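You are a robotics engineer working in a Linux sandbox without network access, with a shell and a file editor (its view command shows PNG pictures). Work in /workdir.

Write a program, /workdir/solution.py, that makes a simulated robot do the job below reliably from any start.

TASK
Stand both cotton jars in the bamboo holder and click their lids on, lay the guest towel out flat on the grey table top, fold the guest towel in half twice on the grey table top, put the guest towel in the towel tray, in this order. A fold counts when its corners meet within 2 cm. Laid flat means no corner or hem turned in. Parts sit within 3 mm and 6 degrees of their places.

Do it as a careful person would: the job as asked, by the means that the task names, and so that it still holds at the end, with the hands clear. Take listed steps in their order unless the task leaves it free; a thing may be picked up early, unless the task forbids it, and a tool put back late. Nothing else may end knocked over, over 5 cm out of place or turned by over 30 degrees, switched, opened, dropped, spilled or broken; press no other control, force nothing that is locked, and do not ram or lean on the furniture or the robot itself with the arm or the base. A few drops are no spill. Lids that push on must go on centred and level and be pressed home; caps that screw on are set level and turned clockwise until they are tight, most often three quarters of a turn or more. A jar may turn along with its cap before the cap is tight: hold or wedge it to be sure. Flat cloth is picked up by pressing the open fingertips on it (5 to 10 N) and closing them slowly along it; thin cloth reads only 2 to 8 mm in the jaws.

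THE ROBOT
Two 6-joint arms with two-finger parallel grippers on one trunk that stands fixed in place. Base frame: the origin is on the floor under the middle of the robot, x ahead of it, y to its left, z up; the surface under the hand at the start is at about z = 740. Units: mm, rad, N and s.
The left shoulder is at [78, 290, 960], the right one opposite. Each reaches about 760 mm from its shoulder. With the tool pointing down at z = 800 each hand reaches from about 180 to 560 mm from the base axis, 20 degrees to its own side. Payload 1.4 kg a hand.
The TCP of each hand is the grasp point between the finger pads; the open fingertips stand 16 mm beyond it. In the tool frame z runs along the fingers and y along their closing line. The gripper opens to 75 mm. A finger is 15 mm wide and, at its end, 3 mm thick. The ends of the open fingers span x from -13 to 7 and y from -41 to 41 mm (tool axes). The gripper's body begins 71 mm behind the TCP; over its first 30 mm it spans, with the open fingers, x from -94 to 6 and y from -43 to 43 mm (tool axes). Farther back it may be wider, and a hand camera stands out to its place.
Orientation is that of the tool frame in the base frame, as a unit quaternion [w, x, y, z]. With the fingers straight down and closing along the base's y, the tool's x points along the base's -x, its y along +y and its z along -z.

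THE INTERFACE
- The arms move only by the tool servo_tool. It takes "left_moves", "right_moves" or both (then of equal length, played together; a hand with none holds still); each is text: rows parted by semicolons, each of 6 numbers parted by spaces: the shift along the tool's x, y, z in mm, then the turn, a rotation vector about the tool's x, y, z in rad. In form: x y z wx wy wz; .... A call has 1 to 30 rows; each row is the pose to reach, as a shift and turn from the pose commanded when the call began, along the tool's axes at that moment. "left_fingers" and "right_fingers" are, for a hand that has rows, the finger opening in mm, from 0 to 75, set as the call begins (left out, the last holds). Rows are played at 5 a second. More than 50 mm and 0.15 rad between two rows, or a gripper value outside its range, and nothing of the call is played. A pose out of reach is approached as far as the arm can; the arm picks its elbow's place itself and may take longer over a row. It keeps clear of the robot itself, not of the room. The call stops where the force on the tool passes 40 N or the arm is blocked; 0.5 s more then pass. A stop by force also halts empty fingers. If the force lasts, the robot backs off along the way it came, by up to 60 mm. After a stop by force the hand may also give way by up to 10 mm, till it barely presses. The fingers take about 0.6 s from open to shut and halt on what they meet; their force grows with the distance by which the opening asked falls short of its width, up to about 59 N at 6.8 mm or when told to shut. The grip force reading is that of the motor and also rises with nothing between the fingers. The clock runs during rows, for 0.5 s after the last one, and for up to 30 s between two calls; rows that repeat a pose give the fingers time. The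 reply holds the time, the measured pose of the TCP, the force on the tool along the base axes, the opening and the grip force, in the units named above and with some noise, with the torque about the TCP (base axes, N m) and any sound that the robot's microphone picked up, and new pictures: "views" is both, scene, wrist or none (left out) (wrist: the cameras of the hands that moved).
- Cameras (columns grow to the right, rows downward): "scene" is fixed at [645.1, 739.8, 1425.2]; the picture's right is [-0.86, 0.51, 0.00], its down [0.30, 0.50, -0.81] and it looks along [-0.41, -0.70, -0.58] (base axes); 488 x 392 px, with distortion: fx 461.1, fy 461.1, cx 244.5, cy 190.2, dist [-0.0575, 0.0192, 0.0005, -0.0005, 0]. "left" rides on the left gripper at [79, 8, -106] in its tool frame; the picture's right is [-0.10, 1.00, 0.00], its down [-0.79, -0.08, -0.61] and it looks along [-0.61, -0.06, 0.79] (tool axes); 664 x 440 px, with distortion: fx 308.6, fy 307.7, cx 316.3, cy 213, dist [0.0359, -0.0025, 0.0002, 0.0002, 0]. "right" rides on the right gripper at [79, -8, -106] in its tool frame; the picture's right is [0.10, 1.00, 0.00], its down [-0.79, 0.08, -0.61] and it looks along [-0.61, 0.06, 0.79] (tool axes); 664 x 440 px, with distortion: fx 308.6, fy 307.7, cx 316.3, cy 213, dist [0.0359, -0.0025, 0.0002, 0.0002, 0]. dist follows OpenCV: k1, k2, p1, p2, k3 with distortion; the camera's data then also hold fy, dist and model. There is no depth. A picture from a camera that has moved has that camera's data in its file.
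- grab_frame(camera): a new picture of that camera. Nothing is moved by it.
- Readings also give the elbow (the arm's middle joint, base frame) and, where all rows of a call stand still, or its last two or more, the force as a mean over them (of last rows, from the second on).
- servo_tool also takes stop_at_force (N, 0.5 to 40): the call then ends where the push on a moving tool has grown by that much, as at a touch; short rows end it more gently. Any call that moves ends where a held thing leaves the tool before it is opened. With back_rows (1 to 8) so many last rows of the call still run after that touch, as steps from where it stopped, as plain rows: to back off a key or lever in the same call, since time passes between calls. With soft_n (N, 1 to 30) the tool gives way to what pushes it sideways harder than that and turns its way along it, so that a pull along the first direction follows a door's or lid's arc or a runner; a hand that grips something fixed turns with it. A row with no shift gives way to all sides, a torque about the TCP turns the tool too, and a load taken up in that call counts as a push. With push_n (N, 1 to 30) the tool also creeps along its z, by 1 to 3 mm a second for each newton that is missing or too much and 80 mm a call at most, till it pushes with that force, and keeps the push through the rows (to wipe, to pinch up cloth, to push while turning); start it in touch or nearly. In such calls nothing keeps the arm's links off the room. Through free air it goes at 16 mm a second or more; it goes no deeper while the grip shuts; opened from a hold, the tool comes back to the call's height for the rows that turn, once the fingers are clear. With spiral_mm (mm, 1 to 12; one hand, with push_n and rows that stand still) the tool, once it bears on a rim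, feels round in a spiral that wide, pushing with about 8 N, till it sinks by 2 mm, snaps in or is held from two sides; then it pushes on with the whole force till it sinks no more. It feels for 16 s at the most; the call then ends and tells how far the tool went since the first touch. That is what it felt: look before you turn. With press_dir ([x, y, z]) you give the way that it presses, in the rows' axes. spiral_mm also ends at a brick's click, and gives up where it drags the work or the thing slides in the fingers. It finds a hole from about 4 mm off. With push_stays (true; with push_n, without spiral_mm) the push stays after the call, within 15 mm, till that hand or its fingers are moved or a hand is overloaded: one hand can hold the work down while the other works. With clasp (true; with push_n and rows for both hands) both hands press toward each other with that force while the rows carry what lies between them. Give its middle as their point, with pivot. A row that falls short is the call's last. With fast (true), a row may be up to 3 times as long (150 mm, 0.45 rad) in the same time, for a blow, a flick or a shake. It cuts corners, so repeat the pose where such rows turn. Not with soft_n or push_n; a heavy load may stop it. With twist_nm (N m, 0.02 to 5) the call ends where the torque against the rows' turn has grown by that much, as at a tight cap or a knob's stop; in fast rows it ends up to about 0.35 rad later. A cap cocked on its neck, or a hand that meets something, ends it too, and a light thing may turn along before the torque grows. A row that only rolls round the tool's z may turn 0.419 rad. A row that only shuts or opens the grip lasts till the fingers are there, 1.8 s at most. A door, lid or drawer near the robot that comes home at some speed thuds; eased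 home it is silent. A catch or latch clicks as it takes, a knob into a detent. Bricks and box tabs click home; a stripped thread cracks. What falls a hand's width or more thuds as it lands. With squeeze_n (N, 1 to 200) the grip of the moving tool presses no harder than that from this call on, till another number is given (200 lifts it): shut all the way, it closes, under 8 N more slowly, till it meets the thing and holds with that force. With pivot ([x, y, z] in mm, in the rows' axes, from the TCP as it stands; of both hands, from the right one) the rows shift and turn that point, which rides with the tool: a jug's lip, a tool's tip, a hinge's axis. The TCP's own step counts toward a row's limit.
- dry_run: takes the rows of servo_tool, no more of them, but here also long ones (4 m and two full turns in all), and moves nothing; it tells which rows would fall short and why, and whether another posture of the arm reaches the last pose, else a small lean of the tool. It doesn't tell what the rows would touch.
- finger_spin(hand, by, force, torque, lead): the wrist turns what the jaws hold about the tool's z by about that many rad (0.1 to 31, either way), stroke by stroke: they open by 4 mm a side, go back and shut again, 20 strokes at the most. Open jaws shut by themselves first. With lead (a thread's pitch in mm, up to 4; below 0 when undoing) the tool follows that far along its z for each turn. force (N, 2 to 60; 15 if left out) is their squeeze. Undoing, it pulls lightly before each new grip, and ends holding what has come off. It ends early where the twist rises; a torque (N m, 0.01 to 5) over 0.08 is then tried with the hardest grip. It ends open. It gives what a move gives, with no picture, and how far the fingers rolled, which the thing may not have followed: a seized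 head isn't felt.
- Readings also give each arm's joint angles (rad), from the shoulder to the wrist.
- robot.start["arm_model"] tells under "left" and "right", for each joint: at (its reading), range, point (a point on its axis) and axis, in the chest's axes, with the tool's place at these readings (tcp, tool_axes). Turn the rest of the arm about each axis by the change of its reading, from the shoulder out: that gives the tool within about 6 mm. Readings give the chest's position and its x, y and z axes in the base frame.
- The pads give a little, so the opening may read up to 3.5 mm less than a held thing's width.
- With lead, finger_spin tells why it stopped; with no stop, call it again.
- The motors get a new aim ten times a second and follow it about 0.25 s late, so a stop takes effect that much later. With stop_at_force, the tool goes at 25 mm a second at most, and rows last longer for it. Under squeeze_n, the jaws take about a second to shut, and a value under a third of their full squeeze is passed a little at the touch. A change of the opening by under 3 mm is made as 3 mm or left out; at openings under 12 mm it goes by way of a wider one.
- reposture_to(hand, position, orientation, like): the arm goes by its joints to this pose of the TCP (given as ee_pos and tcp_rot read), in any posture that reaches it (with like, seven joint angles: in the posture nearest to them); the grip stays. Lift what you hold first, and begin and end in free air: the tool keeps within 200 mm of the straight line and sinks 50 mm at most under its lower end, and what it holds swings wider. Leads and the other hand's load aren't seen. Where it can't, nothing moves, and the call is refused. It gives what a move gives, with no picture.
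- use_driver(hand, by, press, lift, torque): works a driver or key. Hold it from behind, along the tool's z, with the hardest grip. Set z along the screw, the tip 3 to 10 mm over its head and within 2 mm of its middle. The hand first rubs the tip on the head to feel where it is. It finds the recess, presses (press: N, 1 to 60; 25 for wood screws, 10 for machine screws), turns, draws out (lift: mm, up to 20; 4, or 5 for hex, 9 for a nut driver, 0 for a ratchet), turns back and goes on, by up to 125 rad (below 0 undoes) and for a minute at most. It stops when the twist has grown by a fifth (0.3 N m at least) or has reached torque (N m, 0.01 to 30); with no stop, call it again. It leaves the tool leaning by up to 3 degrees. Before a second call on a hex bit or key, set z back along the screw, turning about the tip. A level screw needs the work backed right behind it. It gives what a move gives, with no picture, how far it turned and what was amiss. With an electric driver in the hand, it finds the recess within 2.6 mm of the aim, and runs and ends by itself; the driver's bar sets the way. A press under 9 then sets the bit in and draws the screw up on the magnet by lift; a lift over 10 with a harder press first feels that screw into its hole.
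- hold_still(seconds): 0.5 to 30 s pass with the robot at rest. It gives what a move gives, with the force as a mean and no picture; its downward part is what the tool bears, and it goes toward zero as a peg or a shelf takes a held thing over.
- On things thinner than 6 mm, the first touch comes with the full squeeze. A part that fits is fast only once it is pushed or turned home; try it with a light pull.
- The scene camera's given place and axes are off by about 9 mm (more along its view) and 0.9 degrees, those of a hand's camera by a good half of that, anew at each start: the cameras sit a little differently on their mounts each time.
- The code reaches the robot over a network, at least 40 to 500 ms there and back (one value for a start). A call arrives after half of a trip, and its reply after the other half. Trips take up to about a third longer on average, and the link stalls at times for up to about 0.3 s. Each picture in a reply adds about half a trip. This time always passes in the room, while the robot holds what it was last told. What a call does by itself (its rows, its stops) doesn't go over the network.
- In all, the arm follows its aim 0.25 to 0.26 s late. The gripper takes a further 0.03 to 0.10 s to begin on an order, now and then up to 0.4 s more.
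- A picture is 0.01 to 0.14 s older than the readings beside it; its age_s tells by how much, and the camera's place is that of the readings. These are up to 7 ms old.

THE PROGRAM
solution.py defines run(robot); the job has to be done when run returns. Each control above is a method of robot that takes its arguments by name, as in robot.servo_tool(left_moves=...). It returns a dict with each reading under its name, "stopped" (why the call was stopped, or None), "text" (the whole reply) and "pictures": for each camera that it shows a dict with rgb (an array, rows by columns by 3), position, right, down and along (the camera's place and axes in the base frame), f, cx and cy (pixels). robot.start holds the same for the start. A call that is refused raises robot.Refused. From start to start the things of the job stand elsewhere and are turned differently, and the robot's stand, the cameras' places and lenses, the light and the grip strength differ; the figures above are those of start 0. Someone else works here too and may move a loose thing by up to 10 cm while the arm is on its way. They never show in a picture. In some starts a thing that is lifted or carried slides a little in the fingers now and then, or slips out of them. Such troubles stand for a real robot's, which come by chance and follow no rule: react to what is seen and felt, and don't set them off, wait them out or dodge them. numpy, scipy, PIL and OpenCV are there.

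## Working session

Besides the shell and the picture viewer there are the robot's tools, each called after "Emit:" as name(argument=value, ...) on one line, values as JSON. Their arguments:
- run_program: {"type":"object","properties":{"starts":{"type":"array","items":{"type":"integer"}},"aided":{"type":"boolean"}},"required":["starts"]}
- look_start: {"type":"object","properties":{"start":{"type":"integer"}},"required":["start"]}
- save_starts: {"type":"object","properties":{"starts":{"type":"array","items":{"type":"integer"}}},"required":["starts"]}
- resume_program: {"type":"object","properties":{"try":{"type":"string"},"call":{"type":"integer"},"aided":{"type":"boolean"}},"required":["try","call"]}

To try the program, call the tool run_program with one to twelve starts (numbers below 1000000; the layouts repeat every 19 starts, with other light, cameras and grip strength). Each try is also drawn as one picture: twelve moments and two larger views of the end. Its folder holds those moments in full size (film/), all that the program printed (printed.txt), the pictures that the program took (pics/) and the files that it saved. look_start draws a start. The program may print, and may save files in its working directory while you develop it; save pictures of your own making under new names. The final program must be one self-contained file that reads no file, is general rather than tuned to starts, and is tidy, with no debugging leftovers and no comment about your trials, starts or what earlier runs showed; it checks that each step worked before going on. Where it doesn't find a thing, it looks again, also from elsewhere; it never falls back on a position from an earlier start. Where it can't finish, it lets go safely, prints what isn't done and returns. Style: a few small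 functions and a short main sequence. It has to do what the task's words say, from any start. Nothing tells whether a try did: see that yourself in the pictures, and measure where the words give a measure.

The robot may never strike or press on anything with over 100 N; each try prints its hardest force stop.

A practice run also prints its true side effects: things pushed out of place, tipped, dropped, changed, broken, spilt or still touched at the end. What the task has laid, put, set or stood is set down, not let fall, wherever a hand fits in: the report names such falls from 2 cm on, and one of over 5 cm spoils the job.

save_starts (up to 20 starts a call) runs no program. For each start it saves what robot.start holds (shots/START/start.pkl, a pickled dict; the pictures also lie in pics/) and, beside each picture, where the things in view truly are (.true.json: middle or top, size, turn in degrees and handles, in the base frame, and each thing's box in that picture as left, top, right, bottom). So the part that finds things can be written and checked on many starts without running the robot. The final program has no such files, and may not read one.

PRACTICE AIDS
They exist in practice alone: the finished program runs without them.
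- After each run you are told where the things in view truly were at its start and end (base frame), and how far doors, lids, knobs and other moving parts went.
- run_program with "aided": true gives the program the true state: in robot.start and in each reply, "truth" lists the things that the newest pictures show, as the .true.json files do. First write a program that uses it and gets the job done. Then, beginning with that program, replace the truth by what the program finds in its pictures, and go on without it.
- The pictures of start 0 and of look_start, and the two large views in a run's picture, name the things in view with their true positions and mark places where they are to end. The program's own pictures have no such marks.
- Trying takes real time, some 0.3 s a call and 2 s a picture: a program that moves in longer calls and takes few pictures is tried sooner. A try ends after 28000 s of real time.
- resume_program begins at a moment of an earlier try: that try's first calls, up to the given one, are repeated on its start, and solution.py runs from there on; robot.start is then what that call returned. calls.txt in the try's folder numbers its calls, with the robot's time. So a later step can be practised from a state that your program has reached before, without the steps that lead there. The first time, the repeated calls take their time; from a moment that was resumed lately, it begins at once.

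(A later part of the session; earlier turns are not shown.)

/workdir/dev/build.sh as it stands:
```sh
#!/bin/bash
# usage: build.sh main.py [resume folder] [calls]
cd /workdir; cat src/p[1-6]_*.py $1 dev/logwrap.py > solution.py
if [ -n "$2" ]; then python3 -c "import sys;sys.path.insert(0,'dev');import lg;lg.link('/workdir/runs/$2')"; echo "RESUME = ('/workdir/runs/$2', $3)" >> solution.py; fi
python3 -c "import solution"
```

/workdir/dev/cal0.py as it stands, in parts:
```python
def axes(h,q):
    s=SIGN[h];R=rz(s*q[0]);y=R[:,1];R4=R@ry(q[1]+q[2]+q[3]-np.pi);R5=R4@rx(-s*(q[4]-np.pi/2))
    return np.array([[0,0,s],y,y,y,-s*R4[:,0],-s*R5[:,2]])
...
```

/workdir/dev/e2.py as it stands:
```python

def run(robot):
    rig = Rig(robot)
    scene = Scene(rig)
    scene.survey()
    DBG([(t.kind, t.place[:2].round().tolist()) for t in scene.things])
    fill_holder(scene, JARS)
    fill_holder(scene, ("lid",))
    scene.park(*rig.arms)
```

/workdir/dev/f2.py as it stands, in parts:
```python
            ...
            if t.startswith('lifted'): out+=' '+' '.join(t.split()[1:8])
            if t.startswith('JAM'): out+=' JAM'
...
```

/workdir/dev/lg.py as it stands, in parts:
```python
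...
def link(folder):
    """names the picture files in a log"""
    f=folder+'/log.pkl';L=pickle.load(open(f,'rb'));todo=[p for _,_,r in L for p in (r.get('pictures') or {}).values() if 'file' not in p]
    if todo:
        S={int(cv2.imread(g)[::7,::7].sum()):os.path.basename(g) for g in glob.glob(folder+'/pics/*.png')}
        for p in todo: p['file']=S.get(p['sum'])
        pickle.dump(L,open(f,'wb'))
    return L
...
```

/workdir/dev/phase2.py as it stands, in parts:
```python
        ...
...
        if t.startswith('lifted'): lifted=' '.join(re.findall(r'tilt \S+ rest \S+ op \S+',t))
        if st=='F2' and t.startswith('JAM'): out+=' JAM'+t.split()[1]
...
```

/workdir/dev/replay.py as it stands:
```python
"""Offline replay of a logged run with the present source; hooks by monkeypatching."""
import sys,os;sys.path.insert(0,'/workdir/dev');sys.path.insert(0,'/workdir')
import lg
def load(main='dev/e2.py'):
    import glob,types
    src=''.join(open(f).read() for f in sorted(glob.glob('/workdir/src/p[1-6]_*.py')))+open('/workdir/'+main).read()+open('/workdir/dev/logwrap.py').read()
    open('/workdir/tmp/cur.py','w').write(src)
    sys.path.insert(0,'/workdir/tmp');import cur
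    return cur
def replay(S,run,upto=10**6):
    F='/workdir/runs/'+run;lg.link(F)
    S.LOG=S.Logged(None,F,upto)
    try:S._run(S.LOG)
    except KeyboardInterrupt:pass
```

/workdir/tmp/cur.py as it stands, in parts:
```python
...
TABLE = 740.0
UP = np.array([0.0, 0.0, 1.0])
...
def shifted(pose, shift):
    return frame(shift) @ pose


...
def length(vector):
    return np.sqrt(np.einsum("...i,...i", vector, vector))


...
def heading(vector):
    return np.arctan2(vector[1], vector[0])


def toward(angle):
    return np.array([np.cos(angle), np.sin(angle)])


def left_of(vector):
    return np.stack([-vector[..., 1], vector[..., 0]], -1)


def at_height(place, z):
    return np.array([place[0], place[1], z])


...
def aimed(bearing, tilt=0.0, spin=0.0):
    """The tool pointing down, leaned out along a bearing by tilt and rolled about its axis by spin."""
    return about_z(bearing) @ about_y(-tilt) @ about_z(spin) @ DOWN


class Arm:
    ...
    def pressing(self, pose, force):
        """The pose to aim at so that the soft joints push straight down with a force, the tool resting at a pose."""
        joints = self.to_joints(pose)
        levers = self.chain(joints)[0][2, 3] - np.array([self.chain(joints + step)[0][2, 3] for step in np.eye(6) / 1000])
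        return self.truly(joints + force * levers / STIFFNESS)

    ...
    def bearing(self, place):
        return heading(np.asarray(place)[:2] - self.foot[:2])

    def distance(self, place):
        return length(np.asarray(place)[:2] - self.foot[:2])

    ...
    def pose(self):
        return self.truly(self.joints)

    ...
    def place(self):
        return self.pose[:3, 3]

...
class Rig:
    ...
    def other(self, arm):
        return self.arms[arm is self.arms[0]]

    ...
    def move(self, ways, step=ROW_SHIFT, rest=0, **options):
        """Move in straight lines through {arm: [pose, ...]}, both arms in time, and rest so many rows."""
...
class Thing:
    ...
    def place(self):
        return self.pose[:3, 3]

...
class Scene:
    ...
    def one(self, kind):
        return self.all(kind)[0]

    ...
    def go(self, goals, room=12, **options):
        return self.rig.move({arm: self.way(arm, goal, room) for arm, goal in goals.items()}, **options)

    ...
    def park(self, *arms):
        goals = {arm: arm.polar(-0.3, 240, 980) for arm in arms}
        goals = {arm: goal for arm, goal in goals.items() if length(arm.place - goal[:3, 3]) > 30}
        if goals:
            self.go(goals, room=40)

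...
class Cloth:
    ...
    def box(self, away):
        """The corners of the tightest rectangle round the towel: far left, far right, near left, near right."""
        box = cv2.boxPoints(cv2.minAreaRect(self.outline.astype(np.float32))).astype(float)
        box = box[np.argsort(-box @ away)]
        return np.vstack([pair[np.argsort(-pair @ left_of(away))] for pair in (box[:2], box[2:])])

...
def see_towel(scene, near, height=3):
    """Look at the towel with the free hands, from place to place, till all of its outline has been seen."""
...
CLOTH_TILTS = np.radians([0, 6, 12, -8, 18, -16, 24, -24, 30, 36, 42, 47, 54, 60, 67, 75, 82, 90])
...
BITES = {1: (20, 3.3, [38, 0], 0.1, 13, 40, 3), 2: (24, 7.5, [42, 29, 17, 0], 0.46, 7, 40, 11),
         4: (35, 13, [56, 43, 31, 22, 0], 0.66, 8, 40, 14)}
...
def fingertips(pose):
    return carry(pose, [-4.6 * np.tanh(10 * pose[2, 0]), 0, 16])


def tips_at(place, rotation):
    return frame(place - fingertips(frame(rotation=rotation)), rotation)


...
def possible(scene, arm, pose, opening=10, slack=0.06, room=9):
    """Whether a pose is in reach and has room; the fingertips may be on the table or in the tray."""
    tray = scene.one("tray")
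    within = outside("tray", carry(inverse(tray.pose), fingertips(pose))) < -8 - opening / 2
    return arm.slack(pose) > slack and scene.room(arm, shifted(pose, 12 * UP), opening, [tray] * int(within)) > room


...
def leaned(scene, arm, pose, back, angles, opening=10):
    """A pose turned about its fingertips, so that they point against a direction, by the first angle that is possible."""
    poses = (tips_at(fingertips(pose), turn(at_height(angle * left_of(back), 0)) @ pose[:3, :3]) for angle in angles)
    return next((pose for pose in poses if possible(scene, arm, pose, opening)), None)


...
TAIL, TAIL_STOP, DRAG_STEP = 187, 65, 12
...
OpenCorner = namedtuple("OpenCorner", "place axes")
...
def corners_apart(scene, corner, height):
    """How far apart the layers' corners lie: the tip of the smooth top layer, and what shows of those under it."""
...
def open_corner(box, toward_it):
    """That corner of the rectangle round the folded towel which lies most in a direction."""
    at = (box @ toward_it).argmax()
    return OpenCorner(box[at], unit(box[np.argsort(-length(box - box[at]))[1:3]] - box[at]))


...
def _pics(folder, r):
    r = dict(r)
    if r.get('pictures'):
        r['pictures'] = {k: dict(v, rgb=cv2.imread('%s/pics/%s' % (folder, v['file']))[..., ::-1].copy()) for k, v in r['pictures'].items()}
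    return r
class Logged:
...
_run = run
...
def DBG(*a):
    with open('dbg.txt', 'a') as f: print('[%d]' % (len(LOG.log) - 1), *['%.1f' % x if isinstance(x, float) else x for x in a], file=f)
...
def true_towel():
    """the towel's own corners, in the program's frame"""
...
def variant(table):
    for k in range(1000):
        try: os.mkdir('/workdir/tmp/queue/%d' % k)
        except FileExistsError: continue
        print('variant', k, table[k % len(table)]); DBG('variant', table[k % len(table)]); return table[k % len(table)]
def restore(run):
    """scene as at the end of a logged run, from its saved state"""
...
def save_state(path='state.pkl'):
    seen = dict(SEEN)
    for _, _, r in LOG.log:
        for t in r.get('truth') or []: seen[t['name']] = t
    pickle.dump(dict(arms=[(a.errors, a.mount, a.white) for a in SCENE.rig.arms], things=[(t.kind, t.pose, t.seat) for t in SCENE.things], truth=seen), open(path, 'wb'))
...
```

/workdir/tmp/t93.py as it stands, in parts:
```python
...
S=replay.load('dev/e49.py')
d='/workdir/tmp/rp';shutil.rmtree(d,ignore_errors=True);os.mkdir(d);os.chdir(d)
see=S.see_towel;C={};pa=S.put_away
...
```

```bash
cd /workdir; sed -i "s/        if t.startswith('lifted'): lifted=/        if t.startswith('variant DRAG'): out+=' V('+t[13:].strip()+')'\n        if t.startswith('lifted'): lifted=/" dev/phase2.py; sed -i "s/            if t.startswith('JAM'): out+=' JAM'/            if t.startswith('JAM'): out+=' JAM'\n            if t.startswith('variant F2'): out+=' V('+t[11:].strip()+')'/" dev/f2.py; python3 dev/phase2.py 103 2>&1 | cut -c1-200; python3 dev/f2.py 103 | cut -c1-200
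```

```text
F1 132 [258] [ 8 -3  9 11  5 14] tilt 5 rest 1 op 2.5 tilt 5 rest 3 op 2.5
F1 132 [369] [12 -4 13 15  0 17] tilt 5 rest 2 op 2.5 tilt 5 rest 3 op 2.7
F1 132 [535] [14 -6  9 17 10 17] tilt 5 rest 2 op 2.5 tilt 5 rest 3 op 2.5
F1 134 [292] [ 8  1 11 12  5 15] tilt 5 rest -1 op 2.6 tilt 5 rest 0 op 2.6
F1 134 [416] [ 5 -2 12 26 29 12] tilt 5 rest -1 op 2.3 tilt 5 rest 1 op 2.6
F1 134 [550] [  8   1  16 -12 -40  11] tilt 5 rest -1 op 2.3 tilt 5 rest 0 op 2.6
F1 134 [671] [ 9 -7  9  7  3 15] tilt 5 rest -1 op 4.6 tilt 5 rest 0 op 2.6
DR 134:[698] | box  7,-7 6,2 -7,-6 V(35 59 12) | lean 7,-7 6,2 -7,-5 tilt 13 rest 1 op 8.1 | swun 7,1 2,6 -8,-9 | down 7,2 2,7 -8,-9
F1 135 [188] [16 -5 12 17  1 15] tilt 5 rest 1 op 2.7 tilt 5 rest 4 op 2.6
DR 135:[214] | box  14,-5 19,1 10,-3 V(44 22 22) JAM3 | lean 14,-5 16,1 2,-2 tilt 12 rest 2 op 10.2 | swun 10,-3 14,3 -13,11 | down 10,-2 14,4 -12,12
F1 135 [520] [10 -4 10 17  4 18] tilt 5 rest 2 op 2.6 tilt 5 rest 4 op 2.5
DR 135:[547] | box  9,-4 15,0 -4,-6 V(44 59 22) | lean 9,-5 13,0 -6,-5 tilt 12 rest 2 op 8.2 | swun 7,-3 10,1 -16,6 | down 7,-3 10,1 -16,5
F1 138 [208] [ 4 -1 10  9 -3 13] tilt 5 rest 2 op 2.3 tilt 5 rest 2 op 2.3
DR 138:[234] | box  4,-1 9,-8 -7,1 V(44 59 22) | lean 5,-1 8,-9 -8,0 tilt 12 rest 2 op 10.5 | swun -9,-1 -10,-6 -28,4 | down -9,-2 -10,-7 -29,3
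F1 138 [371] [12 -2 13 17 11 14] tilt 5 rest 2 op 2.7 tilt 5 rest 1 op 2.3
F1 138 [456] [14 -2  9 15  6 14] tilt 5 rest 2 op 3.5 tilt 5 rest 2 op 2.3
DR 138:[483] | box  10,0 6,2 -7,-8 V(44 59 12) | lean 9,-1 5,3 -8,-5 tilt 12 rest 1 op 8.2 | swun 5,2 4,5 -22,12 | down 4,1 3,4 -24,11
F1 140 [171] [ 7 -8 11 11  4 12] tilt 5 rest 3 op 2.2 tilt 5 rest 2 op 2.6
DR 140:[197] | box  7,-9 10,-5 -9,-3 V(44 59 12) | lean 7,-9 10,-7 -10,-3 tilt 12 rest 2 op 8.5 | swun -2,-9 2,-9 -15,0 | down -2,-9 1,-9 -19,-1
F1 140 [354] [10 -5 10 16  1 14] tilt 5 rest 2 op 2.2 tilt 5 rest 2 op 2.2
DR 140:[381] | box  8,-6 7,3 -7,-2 V(35 22 12) JAM3 | lean 8,-6 6,4 -9,0 tilt 13 rest 2 op 8.5 | swun 6,-4 5,4 -17,5 | down 5,-4 4,4 -18,5
F1 143 [210] [12 -4 13 15  4 11] tilt 5 rest 1 op 2.7 tilt 5 rest -0 op 2.5
DR 143:[236] | box  11,-4 11,3 2,-5 V(35 59 22) | lean 11,-3 10,3 -3,-3 tilt 13 rest 0 op 7.8 | swun 9,-2 11,3 -8,2 | down 9,-2 10,3 -9,2
F1 143 [538] [ 6  4 11 15  1 14] tilt 5 rest 2 op 2.5 tilt 5 rest -1 op 2.7
DR 143:[564] | box  7,3 6,6 -8,5 V(44 22 22) JAM3 | lean 7,3 6,5 -9,4 tilt 12 rest -0 op 10.5 | swun 0,0 -2,1 -19,4 | down -1,0 -3,1 -20,4
F1 145 [214] [10  0 10 17  9 11] tilt 5 rest 3 op 2.8 tilt 5 rest 2 op 2.4
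DR 145:[240] | box  10,-1 12,15 -3,4 V(35 59 12) | lean 9,-1 9,14 -7,3 tilt 13 rest 2 op 8.0 | swun 7,0 7,16 -16,17 | down 6,-1 6,15 -17,17
F1 145 [500] [13 -7 11 22 10 14] tilt 5 rest 2 op 2.8 tilt 5 rest 2 op 2.4
F1 147 [153] [15 -1 10 12 -1 12] tilt 5 rest 1 op 2.5 tilt 5 rest 2 op 2.7
DR 147:[179] | box  14,-2 8,8 2,6 V(35 22 12) JAM2 | lean 14,-3 8,7 1,5 tilt 13 rest 2 op 9.5 | swun 10,-4 -4,9 -10,10 | down 10,-3 -4,9 -11,10
F1 147 [330] [ 6 -1 11 15 -2 16] tilt 5 rest 1 op 2.5 tilt 5 rest 2 op 2.5
DR 147:[357] | box  7,-2 9,2 -5,2 V(35 22 22) JAM3 | lean 6,-2 8,2 -7,3 tilt 13 rest 1 op 8.8 | swun 6,-5 4,-1 -11,4 | down 6,-5 4,-1 -12,4
F1 147 [526] [11 -4  9 16  0 13] tilt 5 rest 1 op 2.5 tilt 5 rest 2 op 2.5
F1 148 [218] [ 9 -5  9 13  4 16] tilt 5 rest 1 op 2.7 tilt 5 rest 2 op 2.6
DR 148:[245] | box  8,-5 14,-2 0,-7 V(44 22 12) JAM3 JAM4 | lean 8,-5 11,-3 -6,-5 tilt 12 rest 1 op 9.8 | swun 5,-2 9,0 -15,5 | down 4,-2 8,0 -16,5
F1 148 [429] [ 8 -6 13 13  0 16] tilt 5 rest 1 op 2.7 tilt 5 rest 2 op 2.7
DR 148:[457] | box  8,-6 12,-7 -2,-6 V(35 59 22) | lean 8,-6 11,-7 -3,-6 tilt 13 rest 1 op 8.1 | swun 6,-6 8,-7 -9,-3 | down 7,-6 9,-7 -9,-3
[ 9.8 -3.2 10.9 13.7  2.8 14.1] [ 3.2  2.8  1.8  6.8 11.1  2. ]
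132:[258] [ 8 -3 11  5] V(24 22 0) aim [0.7 1.9] left tilt 32 rest 3 op 2.3 False False [-0.  6.4] end 2.3 lean 30 -> -4,-1 -41,-13 -259,6
132:[369] [12 -4 15  0] V(24 59 0) aim [1.3 5.8] left tilt 37 rest 3 op 3.1 False False False end 2.7 lean 37 -> 11,-5 -15,-4 -30,-6
132:[535] [14 -6 17 10] V(29 22 1) aim [-0.8  0.5] left tilt 37 rest 2 op 4.5 False False False end 4.5 lean 36 -> 12,-5 0,-16 -9,-28
134:[292] [ 8  1 12  5] V(29 59 1) aim [2.  1.8] JAM right tilt 11 rest 1 op 4.3 [-26.2 -0.3] [-1.6 -1.1] [-1. -0.6] end 4.1 lean 6 -> 7,1 16,2 2,-5
134:[550] [  8   1 -12 -40] V(29 59 1) aim [ 4.3 -0.1] right tilt 15 rest 1 op 3.8 [ 0. -1.3] [-32.3  1. ] [0.6 0.6] end 3.8 lean 12 -> 8,1 4,-32 12,10
134:[671] [ 9 -7  7  3] V(24 59 0) aim [ 3.7 -1.9] right tilt 16 rest 1 op 3.8 [-30.4 -3.2] [-2.7 -2.1] [-0.6 0.4] end 3.8 lean 12 -> 7,-7 6,2 -7,-6
135:[188] [16 -5 17  1] V(29 22 1) aim [ 3.2 12.9] right tilt 11 rest 2 op 4.3 [-19.  -4.4] [-1.5 0.9] [-0.8 0.8] end 4.4 lean 11 -> 14,-5 19,1 10,-3
135:[520] [10 -4 17  4] V(24 59 1) aim [4.9 7.6] JAM right tilt 12 rest 3 op 3.6 [-23.4 -10.2] [-2.6 1. ] [-0.1 0.9] end 3.1 lean 11 -> 9,-4 15,0 -4,-6
138:[208] [ 4 -1  9 -3] V(24 59 0) aim [-1.4  6. ] right tilt 12 rest 2 op 3.5 [-34.1  3.8] [-3. -0.9] [1.1 0.9] end 3.1 lean 30 -> 4,-1 9,-8 -7,1
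138:[371] [12 -2 17 11] V(29 22 1) aim [-1.8  7.9] JAM right tilt 15 rest 1 op 4.3 [-33.3 -1.8] [-1.5 -1. ] [-0.3 -0.5] end 4.3 lean 30 -> 12,-3 16,4 1,-6
138:[456] [14 -2 15  6] V(29 22 0) aim [-0.7  4. ] JAM right tilt 15 rest 2 op 5.5 [-14.1 -2.5] [-0.8 -1.7] [-0.5 -0.3] end 3.9 lean 29 -> 10,0 6,2 -7,-8
140:[171] [ 7 -8 11  4] V(29 59 0) aim [1.3 5. ] right tilt 9 rest 2 op 4.1 [-24.1 -2.3] [-1.9 -0.4] [0.1 0.2] end 4.1 lean 11 -> 7,-9 10,-5 -9,-3
140:[354] [10 -5 16  1] V(24 59 1) aim [2.6 9.9] JAM right tilt 10 rest 2 op 5.5 [-24.8 -3.6] [-0.9 -0.7] [-1.1 1.2] end 3.3 lean 11 -> 8,-6 7,3 -7,-2
143:[210] [12 -4 15  4] V(24 59 1) aim [-0.6 18. ] right tilt 16 rest -0 op 3.4 [-16.8 -4.4] [-2.7 0.2] [0.1 0.8] end 3.1 lean 23 -> 11,-4 11,3 2,-5
143:[538] [ 6  4 15  1] V(29 59 0) aim [-0.9 18.1] right tilt 15 rest 0 op 3.8 [-12.3  1.6] [-2.4 -0.5] [-0.3 0.4] end 3.4 lean 18 -> 7,3 6,6 -8,5
145:[214] [10  0 17  9] V(29 22 0) aim [1.9 9.3] right tilt 9 rest 2 op 4.4 [-31.9 -9.4] [-0.2 0.9] False end 4.4 lean 42 -> 10,-1 12,15 -3,4
147:[153] [15 -1 12 -1] V(24 22 0) aim [3.3 0.2] right tilt 10 rest 2 op 4.5 [-37.9 -1.1] [ 0.3 -0.4] [-1.7 0. ] end 4.3 lean 12 -> 14,-2 8,8 2,6
147:[330] [ 6 -1 15 -2] V(29 59 0) aim [1.2 9.4] JAM right tilt 11 rest 2 op 3.8 [-16.4 -0.5] [-2.4 0.7] [-0.8 -0.9] end 3.4 lean 11 -> 7,-2 9,2 -5,2
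147:[526] [11 -4 16  0] V(24 22 0) aim [2.3 5.6] right tilt 12 rest 1 op 4.5 [-30.5 -1.9] [-1.1 -0.7] [0.8 1.2] end 4.0 lean 11 -> 10,-5 3,1 -8,-3
148:[218] [ 9 -5 13  4] V(24 22 1) aim [1.5 6. ] JAM right tilt 12 rest 1 op 4.4 [-31.2 -4. ] [-0.6 -0.1] [-0.  1.7] end 3.9 lean 18 -> 8,-5 14,-2 0,-7
148:[429] [ 8 -6 13  0] V(24 22 1) aim [1.5 2. ] JAM JAM right tilt 16 rest 1 op 4.0 [-33.  -0.9] [-0.9 0.9] [-0.9 0.3] end 4.0 lean 23 -> 8,-6 12,-7 -2,-6
```

```bash
cd /workdir; ls -t dev/e*.py | head -30 | while read f; do echo "$f $(stat -c %y $f | cut -c12-16) $(wc -l < $f): $(grep -h '^def ' $f | sed 's/def //; s/(.*//' | tr '\n' ' ')"; done; grep -l -i "stroke\|iron\|comb\|nudge_top" dev/*.py src*/p6* 2>/dev/null
```

```text
dev/e49.py 06:58 43: let_go_safely attempt run 
dev/e48.py 05:29 12: run 
dev/e47.py 04:22 21: run 
dev/e46.py 04:03 59: Q fold2 drag run 
dev/e31.py 02:43 22: run 
dev/e45.py 02:34 30: Q push run 
dev/e44.py 02:16 45: Q rolled push transfer run comb 
dev/e43.py 02:03 43: Q rolled transfer run 
dev/e42.py 00:33 50: Q rolled transfer run 
dev/e41.py 00:16 19: slide run CLOSE2 
dev/e40.py 00:07 35: Q run 
dev/e39.py 23:48 43: Q transfer run 
dev/e30.py 23:03 12: run 
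dev/e38.py 22:44 13: run 
dev/e37.py 22:19 9: run 
dev/e36.py 22:06 36: packet U run 
dev/e34.py 21:54 15: packet see_towel run 
dev/e35.py 21:49 27: packet run 
dev/e33.py 21:30 8: packet run 
dev/e32.py 21:14 15: run 
dev/e21.py 19:52 28: side_look dims folds run 
dev/e25.py 19:48 10: run 
dev/e24.py 19:41 13: run 
dev/e23.py 19:38 27: run 
dev/e22.py 19:34 6: run 
dev/e20.py 19:12 56: snap scoop_pose scoop run 
dev/e19.py 19:05 50: side_look fold2 run 
dev/e18.py 18:45 16: run 
dev/e17.py 18:20 29: run 
dev/e16.py 17:34 24: run 
dev/e10.py
dev/e11.py
dev/e12.py
dev/e13.py
dev/e14.py
dev/e44.py
dev/e9.py
dev/lib8.py
dev/mock2.py
dev/mock3.py
dev/trayv.py
```

```bash
cd /workdir; cut -c1-170 runs/103_start133/dbg.txt | tail -32; echo; cut -c1-170 runs/103_start136/dbg.txt | tail -8; grep -n "slid.* holder\|slid " runs/103_start134/dbg.txt | cut -c1-120 | tail -14
```

```text
[73] click 25 [527.6 159.5 812.8] [-6.7  2.4 -1.6] {'heard': 'snap'}
[76] holder 0.8
[76] confirm [-7.   2.9  0. ]
[78] confirm [-5.7  2.7  0. ]
[78] lost
[80] PLAN lid left [30.  -6.9 -6.9] 1.0
[82] take lid 1.0 [558.6 239.3 812. ]
[84] take lid 0.3 [558.9 239.2 812. ]
[85] at grip [ 0.8  0.5 -0.8]
[88] held lid [ 0.9  0.2 -1.5] [0.3 0.2 0.8] 1.01
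[88] support white jar None [559.7 239.9 820. ]
[94] held lid [-0.   0.  -0.1] [ 0.2 -0.3 -2.3] 1.02
[94] support white jar None [559.7 239.9 820. ]
[96] down False [-2.1 -0.4 -1.7] [ 2.9 -0.4  0.4]
[97] click 25 [557.6 239.9 880.3] [ 3.7 -0.2 -2.9] 
[98] click 32 [557.4 239.2 878.6] [ 1.7  0.  -1.6] 
[101] held lid [-0. -0. -0.] [-0.1 -0.1 -0.5] 1.02
[101] support white jar None [559.7 239.9 820. ]
[107] held lid [-0.2  0.   0.1] [-0.1 -0.6  3.4] 1.02
[107] support white jar None [559.7 239.9 820. ]
[109] down False [-0.9 -0.  -1.9] [ 3.2 -0.6  0.5]
[110] click 25 [558.9 239.7 881. ] [ 5.8 -0.7 -0.4] 
[111] click 32 [556.4 239.7 878.2] [-1.8  0.3 -2.8] 
[114] held lid [-0.1 -0.   0.1] [ 0.  -0.3 -2.3] 1.02
[114] support white jar None [559.7 239.9 820. ]
[120] held lid [ 0.7 -0.2 -0.1] [-0.2  3.   0.1] 0.85
[122] down True [25.8 -3.1 31.1] [-3.1  0.3  4.2]
[123] held lid [0. 0. 0.] [0. 0. 0.] 0.40
[124] down True [ 6.4 -0.4 -8.5] [ 1.1 -0.3  0. ]
[126] PLAN lid left [30.  -9.1 -6.5] 1.0
[128] take lid None [438.9 239.2 740. ]
[128] lost

[30] support holder 0.2 [ 523.7 -138.4  740. ]
[32] down False [-0.5 -1.6 -0.6] [-3.3 -1.5  4.1]
[35] holder 1.2
[35] confirm [-1.6  0.   0. ]
[35] PLAN green jar right [55.  48.6 19.7] 3.0
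[37] take green jar 3.7 [687.3 -85.6 740. ]
[39] take green jar None [687.3 -85.6 740. ]
[40] lost
53:[114] slid [4.3 3.  0.7] 
55:[114] slide holder [ -27.4 -106.5    0. ] right 50.0
56:[123] slid [-5.7  8.2 -3.6] 
345:[716] slid [ 2.4 -2.4 -0.9] 
358:[747] slid [ 2.5 -1.9  1.2] 
362:[753] slide holder [ 25.6 102.6   3.8] right 50.0
363:[761] slid [  3.  -20.   15.9] 
365:[771] slid [-1.7 -3.4  0.3] 
```

```bash
cd /workdir; cat dev/e44.py dev/e45.py dev/e46.py; sed -n 1,43p dev/e39.py | cut -c1-200
```

```text
def Q(tag, arm, along, hand=1):
    """own corners: u = protrusion along the packet, v = outward at the hems"""
    T = true_towel()[0][ORDER]; f = fingertips(arm.pose)
    M = np.array([along, hand * left_of(along)])
    P = np.c_[(T - T.mean(0))[:, :2] @ M.T, T[:, 2] - TABLE]
    DBG('%-6s op %.1f z %3.0f end %s' % (tag, arm.opening, f[2] - TABLE, (M @ (T.mean(0) - f)[:2]).round()), str(P.round().astype(int).tolist()).replace(' ', ''), 'max %.0f' % length(T[:, None, :2] - T[:, :2]).max())
def rolled(place, inward, spin, tilt, roll):
    return tips_at(place, turn(at_height(-roll * left_of(inward), 0)) @ aimed(heading(inward) + spin, tilt))
def push(scene, arm, place, goal, yaw, twist=0.0):
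    a = tips_at(at_height(place, TABLE + 20), aimed(yaw, 0.1)); b = tips_at(at_height(goal, TABLE + 20), aimed(yaw + twist, 0.1))
    scene.go({arm: shifted(a, 60 * UP)}, fingers=75)
    rest = touch_down(scene, {arm: a}, 4)[arm]
    scene.rig.move({arm: [arm.pressing(shifted(between(a, b, k / 4), rest), 4) for k in range(1, 5)]}, step=12, rest=1, touching=True)
    scene.rig.move({arm: [shifted(arm.pose, 30 * UP), shifted(arm.pose, 75 * UP)]}, step=15)
def transfer(scene, arm, corner, V):
    rig = scene.rig; inward, across = corner.axes
    BITES[4] = (V['deep'], V['rise'], V['ws'], V['most'], V['F'], 14)
    grip = next(plan_bite(scene, arm, corner.place, V['wide'] * across, inward, 4)); spin = grip.yaw - heading(inward)
    Q('before', arm, inward)
    if not grasp(scene, {arm: grip}): raise Failed('no grip')
    Q('lifted', arm, inward)
    at = fingertips(arm.pose)[:2]
    for k, part in enumerate(V['way']):
        way = [rolled(at_height(at + a * inward, TABLE + h), inward, spin, grip.tilt, r) for a, h, r in part]
        rig.move({arm: way}, step=12); Q('part%d' % k, arm, inward)
        if k in V.get('snaps', ()): SNAP('p', arm)
    slip_out(scene, arm, way[-1]); Q('end', arm, inward)
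def run(robot):
    global ORDER
    rig, scene = restore('052_start28'); V = dict(BASE, **variant(VARIANTS)); arm = rig.arms[0]
    box = np.array([[508.0, 37.0], [500.0, -177.0], [347.0, 43.0], [339.0, -171.0]])
    ORDER = np.argsort(true_towel()[0][:, 2]); scene.park(rig.arms[1]); lie = np.array([0, -1.])
    for k in range(V['n']):
        corner = open_corner(box, np.array([1, 1.]))
        transfer(scene, arm, corner, V)
        middle = box.mean(0) + V['way'][-1][-1][0] * corner.axes[0]
        if k == V['n'] - 1: break
        view = scene.look({arm: scene.viewpoint(arm, at_height([420., -70], TABLE), 360)}, room=60, fingers=75); snap('e', arm)
        box = Cloth(view, np.array([420., -70]), 12).box(lie)
        T = true_towel()[0][:, :2]
        if length(T[:, None] - T).max() > 45: break
def comb(lean, mid):
    return [[(25, 110, 0.66), (80, 170, mid), (130, 215, lean), (190, 215, lean)], [(190, 200, lean), (150, 165, mid)], [(100, 140, 0.66), (70, 110, 0.66)], [(25, 50, 0.66), (0, 12, 0.66)]]
BASE = dict(deep=45, wide=76, ws=[66, 52, 39, 27, 0], rise=13, most=0.66, F=8, n=3)
VARIANTS = [dict(way=comb(0.66, 0.66), snaps=(0, 1)), dict(way=comb(-0.4, 0.1), snaps=(0, 1))]
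def Q(tag, arm, along=None):
    """own corners: u = protrusion along the packet, v = outward at the hems"""
    T = true_towel()[0][ORDER]; f = fingertips(arm.pose); tray = SCENE.one('tray')
    if along is None: along = unit(arm.pose[:2, 1]) * np.sign(arm.pose[:2, 1] @ (T.mean(0) - f)[:2])
    M = np.array([along, -left_of(along)])
    P = np.c_[(T - T.mean(0))[:, :2] @ M.T, T[:, 2] - TABLE]
    DBG('%-6s op %.1f z %3.0f end %s in tray %s' % (tag, arm.opening, f[2] - TABLE, (M @ (T.mean(0) - f)[:2]).round(), (T.mean(0) - tray.place)[:2].round()), str(P.round().astype(int).tolist()).replace(' ', ''), 'max %.0f' % length(T[:, None, :2] - T[:, :2]).max())
def push(scene, arm, place, goal, yaw, z=20, force=4):
    a = tips_at(at_height(place, TABLE + z), aimed(yaw, 0.1)); b = tips_at(at_height(goal, TABLE + z), aimed(yaw, 0.1))
    scene.go({arm: shifted(a, 60 * UP)}, fingers=75)
    rest = touch_down(scene, {arm: a}, force)[arm]
    scene.rig.move({arm: [arm.pressing(shifted(between(a, b, k / 4), rest), force) for k in range(1, 5)]}, step=12, rest=1, touching=True)
    scene.rig.move({arm: [shifted(arm.pose, 30 * UP), shifted(arm.pose, 75 * UP)]}, step=15)
def run(robot):
    global ORDER
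    rig, scene = restore('052_start28'); away = np.array([1., 0]); scene.park(*rig.arms)
    push(scene, rig.arms[0], [420, 30], [420, 80], 0, 8); DBG(REL())
    strip = neat(see_towel(scene, np.array([430., -50]), 8), away, STRIP)
    fold_again(scene, strip[:2])
    cloth = see_towel(scene, strip.mean(0), 12); neat(cloth, away, PACKET)
    corner = open_corner(cloth.box(away), away - left_of(away)); ORDER = np.argsort(true_towel()[0][:, 2])
    _, arm, grip, way = plan_drag(scene, corner); scene.park(rig.other(arm))
    DBG('READY', corner, [int(np.degrees(np.arcsin(p[2, 1]))) for p in way])
    Q('before', arm, grip.inward)
    if not grasp(scene, {arm: grip}): raise Failed('no grip')
    Q('lifted', arm)
    for k, part in enumerate([way[:2], way[2:4], way[4:5], way[5:6], way[6:9], way[9:11], way[11:]]):
        rig.move({arm: part}, step=12); Q('part%d' % k, arm); snap('p', arm)
    slip_out(scene, arm, way[-1]); Q('end', arm)
    see_towel(scene, scene.one('tray').place[:2], 18)
def Q(tag, arm, axes, origin=None):
    """own corners: u out of the open end, v out of the hems, from the bottom layer's"""
    T = true_towel()[0][ORDER]; f = fingertips(arm.pose)
    P = np.c_[-(T - T[0])[:, :2] @ axes.T, T[:, 2] - TABLE]
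    DBG('%-6s op %.1f tips %s' % (tag, arm.opening, np.r_[-axes @ (f - T[0])[:2], f[2] - TABLE].round()), str(P.round().astype(int).tolist()).replace(' ', ''), 'max %.0f' % length(T[:, None, :2] - T[:, :2]).max())
def fold2(scene, ends, V):
    rig, (_, arm, grip, goal) = scene.rig, plan_second_fold(scene, ends)
    axes = np.array([-grip.inward, unit(grip.aside)])
    scene.park(rig.other(arm))
    if not grasp(scene, {arm: grip}): raise Failed('no grip')
    Q('lifted', arm, axes)
    bring(scene, {arm: [at_height(grip.edge + ahead * grip.inward + inn * axes[1], TABLE + height) for ahead, inn, height in V['up']]}, {arm: grip}, step=18)
    for stage in V['stages']:
        Q('stage', arm, axes)
        seen = corner_again(rig.views(arm)[0], goal, axes, 11)
        goal = goal if seen is None else seen
        bring(scene, {arm: [at_height(goal + inn * axes[1] - short * grip.inward, TABLE + height) for short, inn, height in stage]}, {arm: grip}, step=15)
    Q('over', arm, axes)
    rig.stay([arm], 3, fingers=28)
    Q('open', arm, axes)
    rig.move({arm: [shifted(arm.aim, at_height(0.4 * up * grip.inward, up)) for up in (15, 35, 70)]}, step=10)
    Q('off', arm, axes)
    return arm, axes, goal
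def drag(scene, corner):
    rig = scene.rig
    _, arm, grip, way = plan_drag(scene, closed_end(corner))
    scene.park(rig.other(arm))
    axes = corner.axes
    if not grasp(scene, {arm: grip}): raise Failed('no grip')
    Q('bitten', arm, axes)
    y0 = heading(arm.pose[:2, 1])
    for k in (0, 1, 3, 4, 5, 7, 10, 13):
        rig.move({arm: way[drag.k:k + 1]}, step=12); drag.k = k + 1
        T = true_towel()[0][ORDER]
        a = heading(T[0] - fingertips(arm.pose)) - np.arcsin(70 / length((T[0] - fingertips(arm.pose))[:2]))* SIGN
        Q('way%d' % k, arm, np.array([-toward(a), -SIGN * left_of(toward(a))]))
        if k in (1, 4, 10): snap('way%d' % k, arm)
    slip_out(scene, arm, way[-1])
    cloth = see_towel(scene, scene.one('tray').place[:2], 18)
    outward = unit(scene.one('tray').place - fingertips(way[-1]))[:2]
    corner = open_corner(cloth.box(outward), outward - left_of(outward))
    Q('end', arm, corner.axes); neat(cloth, outward, PACKET)
    DBG(" tips middle", carry(inverse(scene.one('tray').pose), at_height(cloth.box(outward).mean(0), 0))[:2], "turn", np.degrees(np.arcsin(corner.axes[0] @ scene.one('tray').pose[:2, 0])))
drag.k = 0; SIGN = -1
def run(robot):
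    global ORDER, SECOND, PIVOT, SINK, RISE, OVER
    V = variant([dict(inset=55, bite=25), dict(inset=45, bite=22, spine=(35, 13, [56, 43, 31, 22, 0], 0.66, 8, 14)), dict(inset=70, bite=25, rise=[(128, 60, 0.66), (70, 135, 0.3)])])
    n, b = V['inset'], V['bite']
    V = dict(V, up=[(25, 0, 100), (40, 0, 230)], stages=[[(192, n, 190), (132, n - 4, 140)], [(77, n - 6, 85)], [(36, n - 4, 50), (b - 23, n - 3, 24)]])
    SECOND = SECOND._replace(inset=n); BITES[2] = (b, 6.1, [b + 18, b + 6, b - 5, 0], 0.4, 7, 11)
    PIVOT, SINK, OVER = 75, [(90, 118, 0.5), (122, 66, 0.66), (138, 28, 0.66)], 0.3
    BITES[4] = V.get('spine', BITES[4]); RISE = V.get('rise', RISE)
    rig, scene = restore('090_start80'); away = AWAY
    strip = np.array([[477.0, 66.0], [468.0, -363.0], [321.0, 69.0], [312.0, -359.0]])
    T = true_towel()[0]; left = np.argsort(-T[:, 1])[:2]; a = left[T[left, 2].argmin()]; ORDER = [a, a ^ 1, 3 - (a ^ 1), 3 - a]
    arm, axes, goal = fold2(scene, strip[:2], V)
    cloth = see_towel(scene, strip.mean(0), 12); neat(cloth, away, PACKET)
    drag(scene, open_corner(cloth.box(away), away + left_of(away)))
AWAY = np.array([1., 0])
def Q(tag, arm, along, hand):
    T = true_towel()[0][ORDER]; f = fingertips(arm.pose)
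    M = np.array([along, hand * left_of(along)])
    P = np.c_[(T - T[0])[:, :2] @ M.T, T[:, 2] - TABLE]
    DBG('%-6s op %.1f z %3.0f end %s' % (tag, arm.opening, f[2] - TABLE, (M @ (T[0] - f)[:2]).round()), str(P.round().astype(int).tolist()).replace(' ', ''), 'max %.0f' % length(T[:, None, :2] - T[:, 
def transfer(scene, corner, middle, lies, floor0, floor1, V):
    rig, arm = scene.rig, scene.rig.arms[1]; inward, across = corner.axes; hand = np.sign(left_of(inward) @ across)
    place = corner.place + (PACKET[0] - V['deep']) * inward + V['wide'] * across; found = None
    for tilt, spin, lie in itertools.product(CLOTH_TILTS[:5], V['spins'], lies):
        pose = tips_at(at_height(place, TABLE + floor0 + 9), aimed(heading(inward) + spin, tilt))
        grip = Grip(0, [pose] * len(V['ws']), V['ws'], V['F'], heading(inward) + spin, tilt)
        way = [tips_at(at_height(middle + a * lie + hand * left_of(lie) * (V['wide'] - 76), TABLE + floor1 + h), aimed(heading(lie) + spin, tilt)) for a, h in V['way']]
        if not found and fits(scene, arm, grip) and all(possible(scene, arm, p) for p in way): found = grip, way, lie
    grip, way, lie = found
    Q('before', arm, inward, hand)
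    grasp(scene, {arm: grip}); Q('lifted', arm, inward, hand); snap('l', arm)
    if arm.opening < V['least']:
        smooth_out(scene, arm, grip.poses[0], (35, 55, 73)); Q('back', arm, inward, hand); return None
    rig.move({arm: [tips_at(at_height(place - a * inward, TABLE + floor0 + h), grip.poses[0][:3, :3]) for a, h in V['up']]}, step=15, rest=2)
    Q('hang', arm, inward, hand); SNAP('h', arm)
    rig.move({arm: arm.swing(arm.aim, way[0])}, step=22, rest=4); Q('over', arm, lie, hand)
    rig.move({arm: way[1:3]}, step=12); Q('touch', arm, lie, hand)
    rig.move({arm: way[3:]}, step=12); Q('down', arm, lie, hand); SNAP('d', arm)
    smooth_out(scene, arm, way[-1], (35, 55, 70)); Q('end', arm, lie, hand)
    return lie, hand
def run(robot):
    global ORDER
    rig, scene = restore('052_start28'); V = dict(BASE, **variant(VARIANTS)); tray = scene.one('tray')
    box = np.array([[508.0, 37.0], [500.0, -177.0], [347.0, 43.0], [339.0, -171.0]])
    corner = open_corner(box, np.array([1, -1.])); ORDER = np.argsort(true_towel()[0][:, 2]); scene.park(rig.arms[0])
    spots = [(tray.place[:2], (tray.pose[:2, 1], -tray.pose[:2, 1]), 6), (np.array([420., -100]), (np.array([0, 1.]), np.array([0, -1.])), 0)]
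    floor = 0
    for k in range(V['n']):
        middle, lies, floor1 = spots[k % 2]
        got = transfer(scene, corner, middle, lies, floor, floor1, V)
        if got is None: break
        (lie, hand), floor = got, floor1
        view = scene.look({rig.arms[1]: scene.viewpoint(rig.arms[1], at_height(middle, TABLE), 360)}, room=60, fingers=75); snap('e', rig.arms[1])
        cloth = Cloth(view, middle, 12 + floor); corner = open_corner(cloth.box(lie), -lie - hand * left_of(lie)); neat(cloth, lie, PACKET)
        T = true_towel()[0][:, :2]
        if length(T[:, None] - T).max() > 45: break
BASE = dict(deep=50, wide=76, ws=[75, 55, 35, 0], F=9, least=9, n=3, up=[(15, 60), (80, 150), (110, 215)], way=[(-110, 215), (-105, 185), (-60, 135), (0, 70), (56, 22), (56, 12)])
VARIANTS = [dict(spins=(0, np.pi)), dict(spins=(np.pi / 2, -np.pi / 2), deep=58)]
```

```bash
cd /workdir; grep -n "" runs/103_start140/dbg.txt | sed -n '/FOLD2/,/beyond/p' | head -24 | cut -c1-190; sed -n '208,216p' runs/103_start140/calls.txt | cut -c1-120; grep -n "def pressing" -A14 src/p1_geometry.py; grep -n "def aimed" -A6 src/p1_geometry.py;  grep -n "^FINGER" -A3 src/*.py
```

```text
111:[195] FOLD2
112:[197] seen 2 views [[477,110,743],[468,117,750],[473,120,756],[474,101,767]] 0.28
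113:[197] CORNER [487.7, 118.0] [[-0.019, -1.0], [-1.0, 0.019]]
114:[197] box [[330.0, 121.0], [488.0, 118.0], [326.0, -98.0], [484.0, -101.0]] [219.4 157.8] fill 0.94 REL [[0,0,3],[-9,7,10],[-5,10,16],[-3,-9,27]] short 11 19 long 5 9 diag 11 17 open 0.2
115:[200] APART 19.659603
116:[202] APART 5.700877
117:[205] variant DRAG 44 59 12
118:[205] berth 0.0 325 [ 403.4 -320.5]
119:[205] slide tray [160.5 -20.8  89.6] right 0.0
120:[213] slid [ 3.5  6.3 -3.2] 
121:[215] aim right [ 3.1 -4. ] corner [483.7 -94. ]
122:[222] lifted right tilt 12 rest 2 op 8.5 [[472,110,743],[463,117,750],[465,120,757],[469,100,766]] 0.25 r[404,-58,770]
123:[222] leans [37, 28, 28, 28, 28, 28, 28, 28, 28, 28, 37, 37] REL [[0,0,3],[-9,7,10],[-7,10,17],[-3,-10,26]] short 11 20 long 4 10 diag 12 18 open 0.25
124:[224] swung 8.5 REL [[0,0,9],[-9,-2,16],[-9,2,23],[0,-15,33]] short 9 19 long 4 15 diag 9 16 open 0.19
125:[225] down 8.5 REL [[0,0,9],[-9,-2,16],[-9,1,23],[-1,-19,33]] short 9 22 long 3 19 diag 9 19 open 0.25
126:[227] TRAY
127:[229] seen 2 views [[458,-215,749],[449,-216,756],[449,-213,763],[457,-233,773]] 0.26
128:[229] CORNER [464.0, -207.9] [[0.071, -0.997], [-0.997, -0.071]]
129:[229] box [[308.0, -219.0], [464.0, -208.0], [323.0, -434.0], [479.0, -423.0]] [215.8 156.5] fill 0.94 REL [[0,0,9],[-9,-2,16],[-9,1,23],[-1,-18,33]] short 9 21 long 3 18 diag 9 18 open 
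130:[232] APART 15.508062
131:[234] APART 12.747549
132:[234] slide tray [  7.5 155.  -86.4] right 0.0
133:[242] slid [ 1.3 -4.8  1.9] 
134:[244] seen 2 views [[501,-524,749],[499,-516,756],[501,-516,763],[483,-526,773]] 0.27
208 532.3 s servo_tool
209 537.9 s servo_tool
210 539.9 s servo_tool
211 541.7 s servo_tool
212 545.6 s servo_tool
213 546.4 s servo_tool
214 549.4 s servo_tool
215 550.2 s servo_tool
216 552.2 s servo_tool
211:    def pressing(self, pose, force):
212-        """The pose to aim at so that the soft joints push straight down with a force, the tool resting at a pose."""
213-        joints = self.to_joints(pose)
214-        levers = self.chain(joints)[0][2, 3] - np.array([self.chain(joints + step)[0][2, 3] for step in np.eye(6) / 1000])
215-        return self.truly(joints + force * levers / STIFFNESS)
216-
217-    def swing(self, first, last):
218-        """Poses from one to another with the joints turning evenly, no lower than a straight line."""
219-        start, end = self.to_joints(first), self.to_joints(last)
220-        count = rows_between(first, last, ROW_SHIFT)
221-        path = [self.truly(start + (end - start) * (k + 1) / count) for k in range(count)]
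222-        heights = np.linspace(first[2, 3], last[2, 3], count + 1)[1:]
223-        return [raised(pose, z) for pose, z in zip(path[:-1], heights)] + [last]
224-
225-    def bearing(self, place):
134:def aimed(bearing, tilt=0.0, spin=0.0):
135-    """The tool pointing down, leaned out along a bearing by tilt and rolled about its axis by spin."""
136-    return about_z(bearing) @ about_y(-tilt) @ about_z(spin) @ DOWN
137-
138-
139-class Arm:
140-    """One arm: its chain of joints, its fitted errors and its camera's mount."""
src/p3_vision.py:6:FINGER = np.array([[6.3, 60, -48.8], [6, 45.1, -12.1], [5.8, 40.2, 16], [4.6, 37.9, 16],
src/p3_vision.py-7-                   [-5.1, 37.6, 15.2], [-17.5, 37.6, 1.4], [-45, 39.3, -30]])
src/p3_vision.py-8-
src/p3_vision.py-9-
```

```bash
cd /workdir; cat > tmp/t94.py <<'E'
import sys,os,shutil,traceback,time;sys.path.insert(0,'/workdir/dev')
import replay
S=replay.load('dev/e49.py')
d='/workdir/tmp/rp';shutil.rmtree(d,ignore_errors=True);os.mkdir(d);os.chdir(d)
class Stop(BaseException):pass
def draw_in(scene,corner):
    os.makedirs('/workdir/runs/st140',exist_ok=True);S.save_state('/workdir/runs/st140/state.pkl');print(corner.place.tolist(),corner.axes.tolist(),len(S.LOG.log),[ (a.order-a.reading)[:3,3] for a in scene.rig.arms]);raise Stop
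S.draw_in=draw_in
try: replay.replay(S,'103_start140',220)
except Stop: pass
E
python3 tmp/t94.py
cat > dev/e50.py <<'E'
def Q(tag, axes, arm=None):
    T = true_towel()[0]; T = T[ORDER]
    P = -(T - T[0])[1:, :2] @ axes.T
    tips = '' if arm is None else 'tips %s op %.1f' % (np.r_[axes @ (fingertips(arm.pose) - T[0])[:2], fingertips(arm.pose)[2] - TABLE].round(), arm.opening)
    DBG('Q %-8s' % tag, str(P.round().astype(int).tolist()).replace(' ', '').replace('],[', ' ')[2:-2], 'z', (T[:, 2] - TABLE).round(), 'max %.0f' % length(T[:, None, :2] - T[:, :2]).max(), tips)
def stroke(scene, corner, at, by, z, force, opening=0, spin=0.0, lean=0.0):
    """fingertips down on the top layer at (u, v) from the corner, moved by (u, v)"""
    rig = scene.rig; a, b = (corner.place + np.array(p) @ corner.axes for p in (at, np.add(at, by)))
    arm = min(rig.arms, key=lambda arm: arm.distance(a))
    yaws = sorted([heading(corner.axes[0]) + spin + k * np.pi for k in (0, 1)], key=lambda y: -toward(y) @ toward(arm.bearing(a)))
    first = next(p for p in (tips_at(at_height(a, TABLE + z), aimed(arm.bearing(a), tilt, yaw - arm.bearing(a))) for tilt in CLOTH_TILTS for yaw in yaws) if possible(scene, arm, p, max(10, opening)))
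    if lean: first = leaned(scene, arm, first, -corner.axes[0], [lean, lean / 2, 0])
    scene.park(rig.other(arm)); scene.go({arm: shifted(first, 45 * UP)}, fingers=opening, rest=1)
    rig.move({arm: [shifted(first, 16 * UP), shifted(first, 6 * UP), arm.pressing(first, force)]}, 12, rest=1, touching=True)
    Q('touch', corner.axes, arm)
    rig.move({arm: [arm.pressing(shifted(first, at_height(b - a, 0)), force)]}, 5, rest=1, touching=True)
    Q('drawn', corner.axes, arm)
    rig.move({arm: [shifted(arm.pose, 15 * UP), shifted(arm.pose, 45 * UP)]}, 12)
    Q('off', corner.axes)
def run(robot):
    global ORDER, DRAG_STEP
    rig, scene = restore('st140'); V = variant(VARIANTS); tray = scene.one('tray')
    corner = OpenCorner(np.array([487.7, 118.0]), np.array([[-0.019, -1.0], [-1.0, 0.019]])); ORDER = np.argsort(true_towel()[0][:, 2])
    BITES[4] = V.get('bite', (35, 13, [56, 43, 31, 22, 0], 0.66, 8, 59, 14)); DRAG_STEP = V.get('step', 22)
    Q('before', corner.axes)
    draw_in(scene, corner)
    outward = -np.sign(tray.pose[:2, 1] @ corner.axes[0]) * tray.pose[:2, 1]
    cloth = see_towel(scene, tray.place[:2], 18); corner = open_corner(cloth.box(outward), outward - left_of(outward))
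    Q('dragged', corner.axes)
    for k, s in enumerate(V['strokes']):
        DBG('STROKE', s); stroke(scene, corner, **s)
        if k in V.get('looks', ()): corners_apart(scene, corner, 24)
VARIANTS = [dict(strokes=[dict(at=(60, 28), by=(-12, 0), z=26, force=0), dict(at=(60, 28), by=(-12, 0), z=22, force=1), dict(at=(50, 28), by=(12, 0), z=22, force=1), dict(at=(60, 28), by=(-12, 0), z=20, force=3), dict(at=(50, 28), by=(12, 0), z=20, force=3), dict(at=(100, 30), by=(-15, 0), z=22, force=1)], looks=(1,))]
E
rm -rf tmp/queue; mkdir tmp/queue; bash dev/build.sh dev/e50.py; cat > tmp/t95.py <<'E'
import sys,os,shutil,traceback,time;sys.path.insert(0,'/workdir/dev')
import replay,lg,pickle,numpy as np
S=replay.load('dev/e50.py')
d='/workdir/tmp/rp';shutil.rmtree(d,ignore_errors=True);os.mkdir(d);os.chdir(d)
F='/workdir/runs/103_start140';lg.link(F);L=S.Logged(None,F,229)
L.start=S._pics(F,L.old[213][2]);L.log=list(L.old[:214]);L.last=L.start;S.LOG=L
L.old=L.old+[L.old[225]]*80
S.corners_apart=lambda*a:None
S._run(L);os.system('cut -c1-130 dbg.txt|head -24')
E
python3 tmp/t95.py; rm -rf tmp/queue; mkdir tmp/queue
```

```text
[487.7320251464844, 118.0052719116211] [[-0.01904111821155928, -0.9998187014740444], [-0.999818704361837, 0.01904096657749047]] 214 [array([-2.6, -0.2, -0.7]), array([-0.3, -0.4,  0.6])]
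[213] variant {'strokes': [{'at': (60, 28), 'by': (-12, 0), 'z': 26, 'force': 0}, {'at': (60, 28), 'by': (-12, 0), 'z': 22, 'force
[213] Q before   7,-9 10,-5 -9,-3 z [ 3. 10. 16. 27.] max 19 
[215] aim right [ 3.1 -4. ] corner [483.7 -94. ]
[222] lifted right tilt 13 rest 2 op 8.5 [[472,110,743],[463,117,750],[465,120,757],[469,100,766]] 0.25 r[404,-58,770]
[222] leans [37, 28, 28, 28, 28, 28, 28, 28, 28, 28, 37, 37] REL [[0,0,3],[-9,7,10],[-7,10,17],[-3,-10,26]] short 11 20 long 4 10 
[223] swung 8.5 REL [[0,0,3],[-8,6,10],[-6,9,17],[0,-9,26]] short 10 19 long 4 9 diag 11 17 open 0.19
[224] down 8.5 REL [[0,0,9],[-9,-2,16],[-9,2,23],[0,-15,33]] short 9 19 long 4 15 diag 9 16 open 0.19
[229] seen 2 views [[458,-215,749],[449,-216,756],[449,-213,763],[457,-233,773]] 0.26
[229] Q dragged  -1,-9 2,-9 -18,-2 z [ 9. 16. 23. 33.] max 21 
[229] STROKE {'at': (60, 28), 'by': (-12, 0), 'z': 26, 'force': 0}
[232] Q touch    -1,-9 2,-9 -19,-3 z [ 9. 16. 23. 33.] max 22 tips [182.  77.  27.] op 8.5
[233] Q drawn    -1,-9 2,-9 -19,-3 z [ 9. 16. 23. 33.] max 22 tips [182.  77.  27.] op 8.5
[234] Q off      -1,-9 2,-9 -19,-3 z [ 9. 16. 23. 33.] max 22 
[234] STROKE {'at': (60, 28), 'by': (-12, 0), 'z': 22, 'force': 1}
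[236] Q touch    -1,-9 2,-9 -19,-3 z [ 9. 16. 23. 33.] max 22 tips [182.  77.  27.] op 8.5
[237] Q drawn    -1,-9 2,-9 -19,-3 z [ 9. 16. 23. 33.] max 22 tips [182.  77.  27.] op 8.5
[238] Q off      -1,-9 2,-9 -19,-3 z [ 9. 16. 23. 33.] max 22 
[238] STROKE {'at': (50, 28), 'by': (12, 0), 'z': 22, 'force': 1}
[240] Q touch    -1,-9 2,-9 -19,-3 z [ 9. 16. 23. 33.] max 22 tips [182.  77.  27.] op 8.5
[241] Q drawn    -1,-9 2,-9 -19,-3 z [ 9. 16. 23. 33.] max 22 tips [182.  77.  27.] op 8.5
[242] Q off      -1,-9 2,-9 -19,-3 z [ 9. 16. 23. 33.] max 22 
[242] STROKE {'at': (60, 28), 'by': (-12, 0), 'z': 20, 'force': 3}
[244] Q touch    -1,-9 2,-9 -19,-3 z [ 9. 16. 23. 33.] max 22 tips [182.  77.  27.] op 8.5
[245] Q drawn    -1,-9 2,-9 -19,-3 z [ 9. 16. 23. 33.] max 22 tips [182.  77.  27.] op 8.5
variant 0 {'strokes': [{'at': (60, 28), 'by': (-12, 0), 'z': 26, 'force': 0}, {'at': (60, 28), 'by': (-12, 0), 'z': 22, 'force': 1}, {'at': (50, 28), 'by': (12, 0), 'z': 22, 'force': 1}, {'at': (60, 28), 'by': (-12, 0), 'z': 20, 'force': 3}, {'at': (50, 28), 'by': (12, 0), 'z': 20, 'force': 3}, {'at': (100, 30), 'by': (-15, 0), 'z': 22, 'force': 1}], 'looks': (1,)}
```

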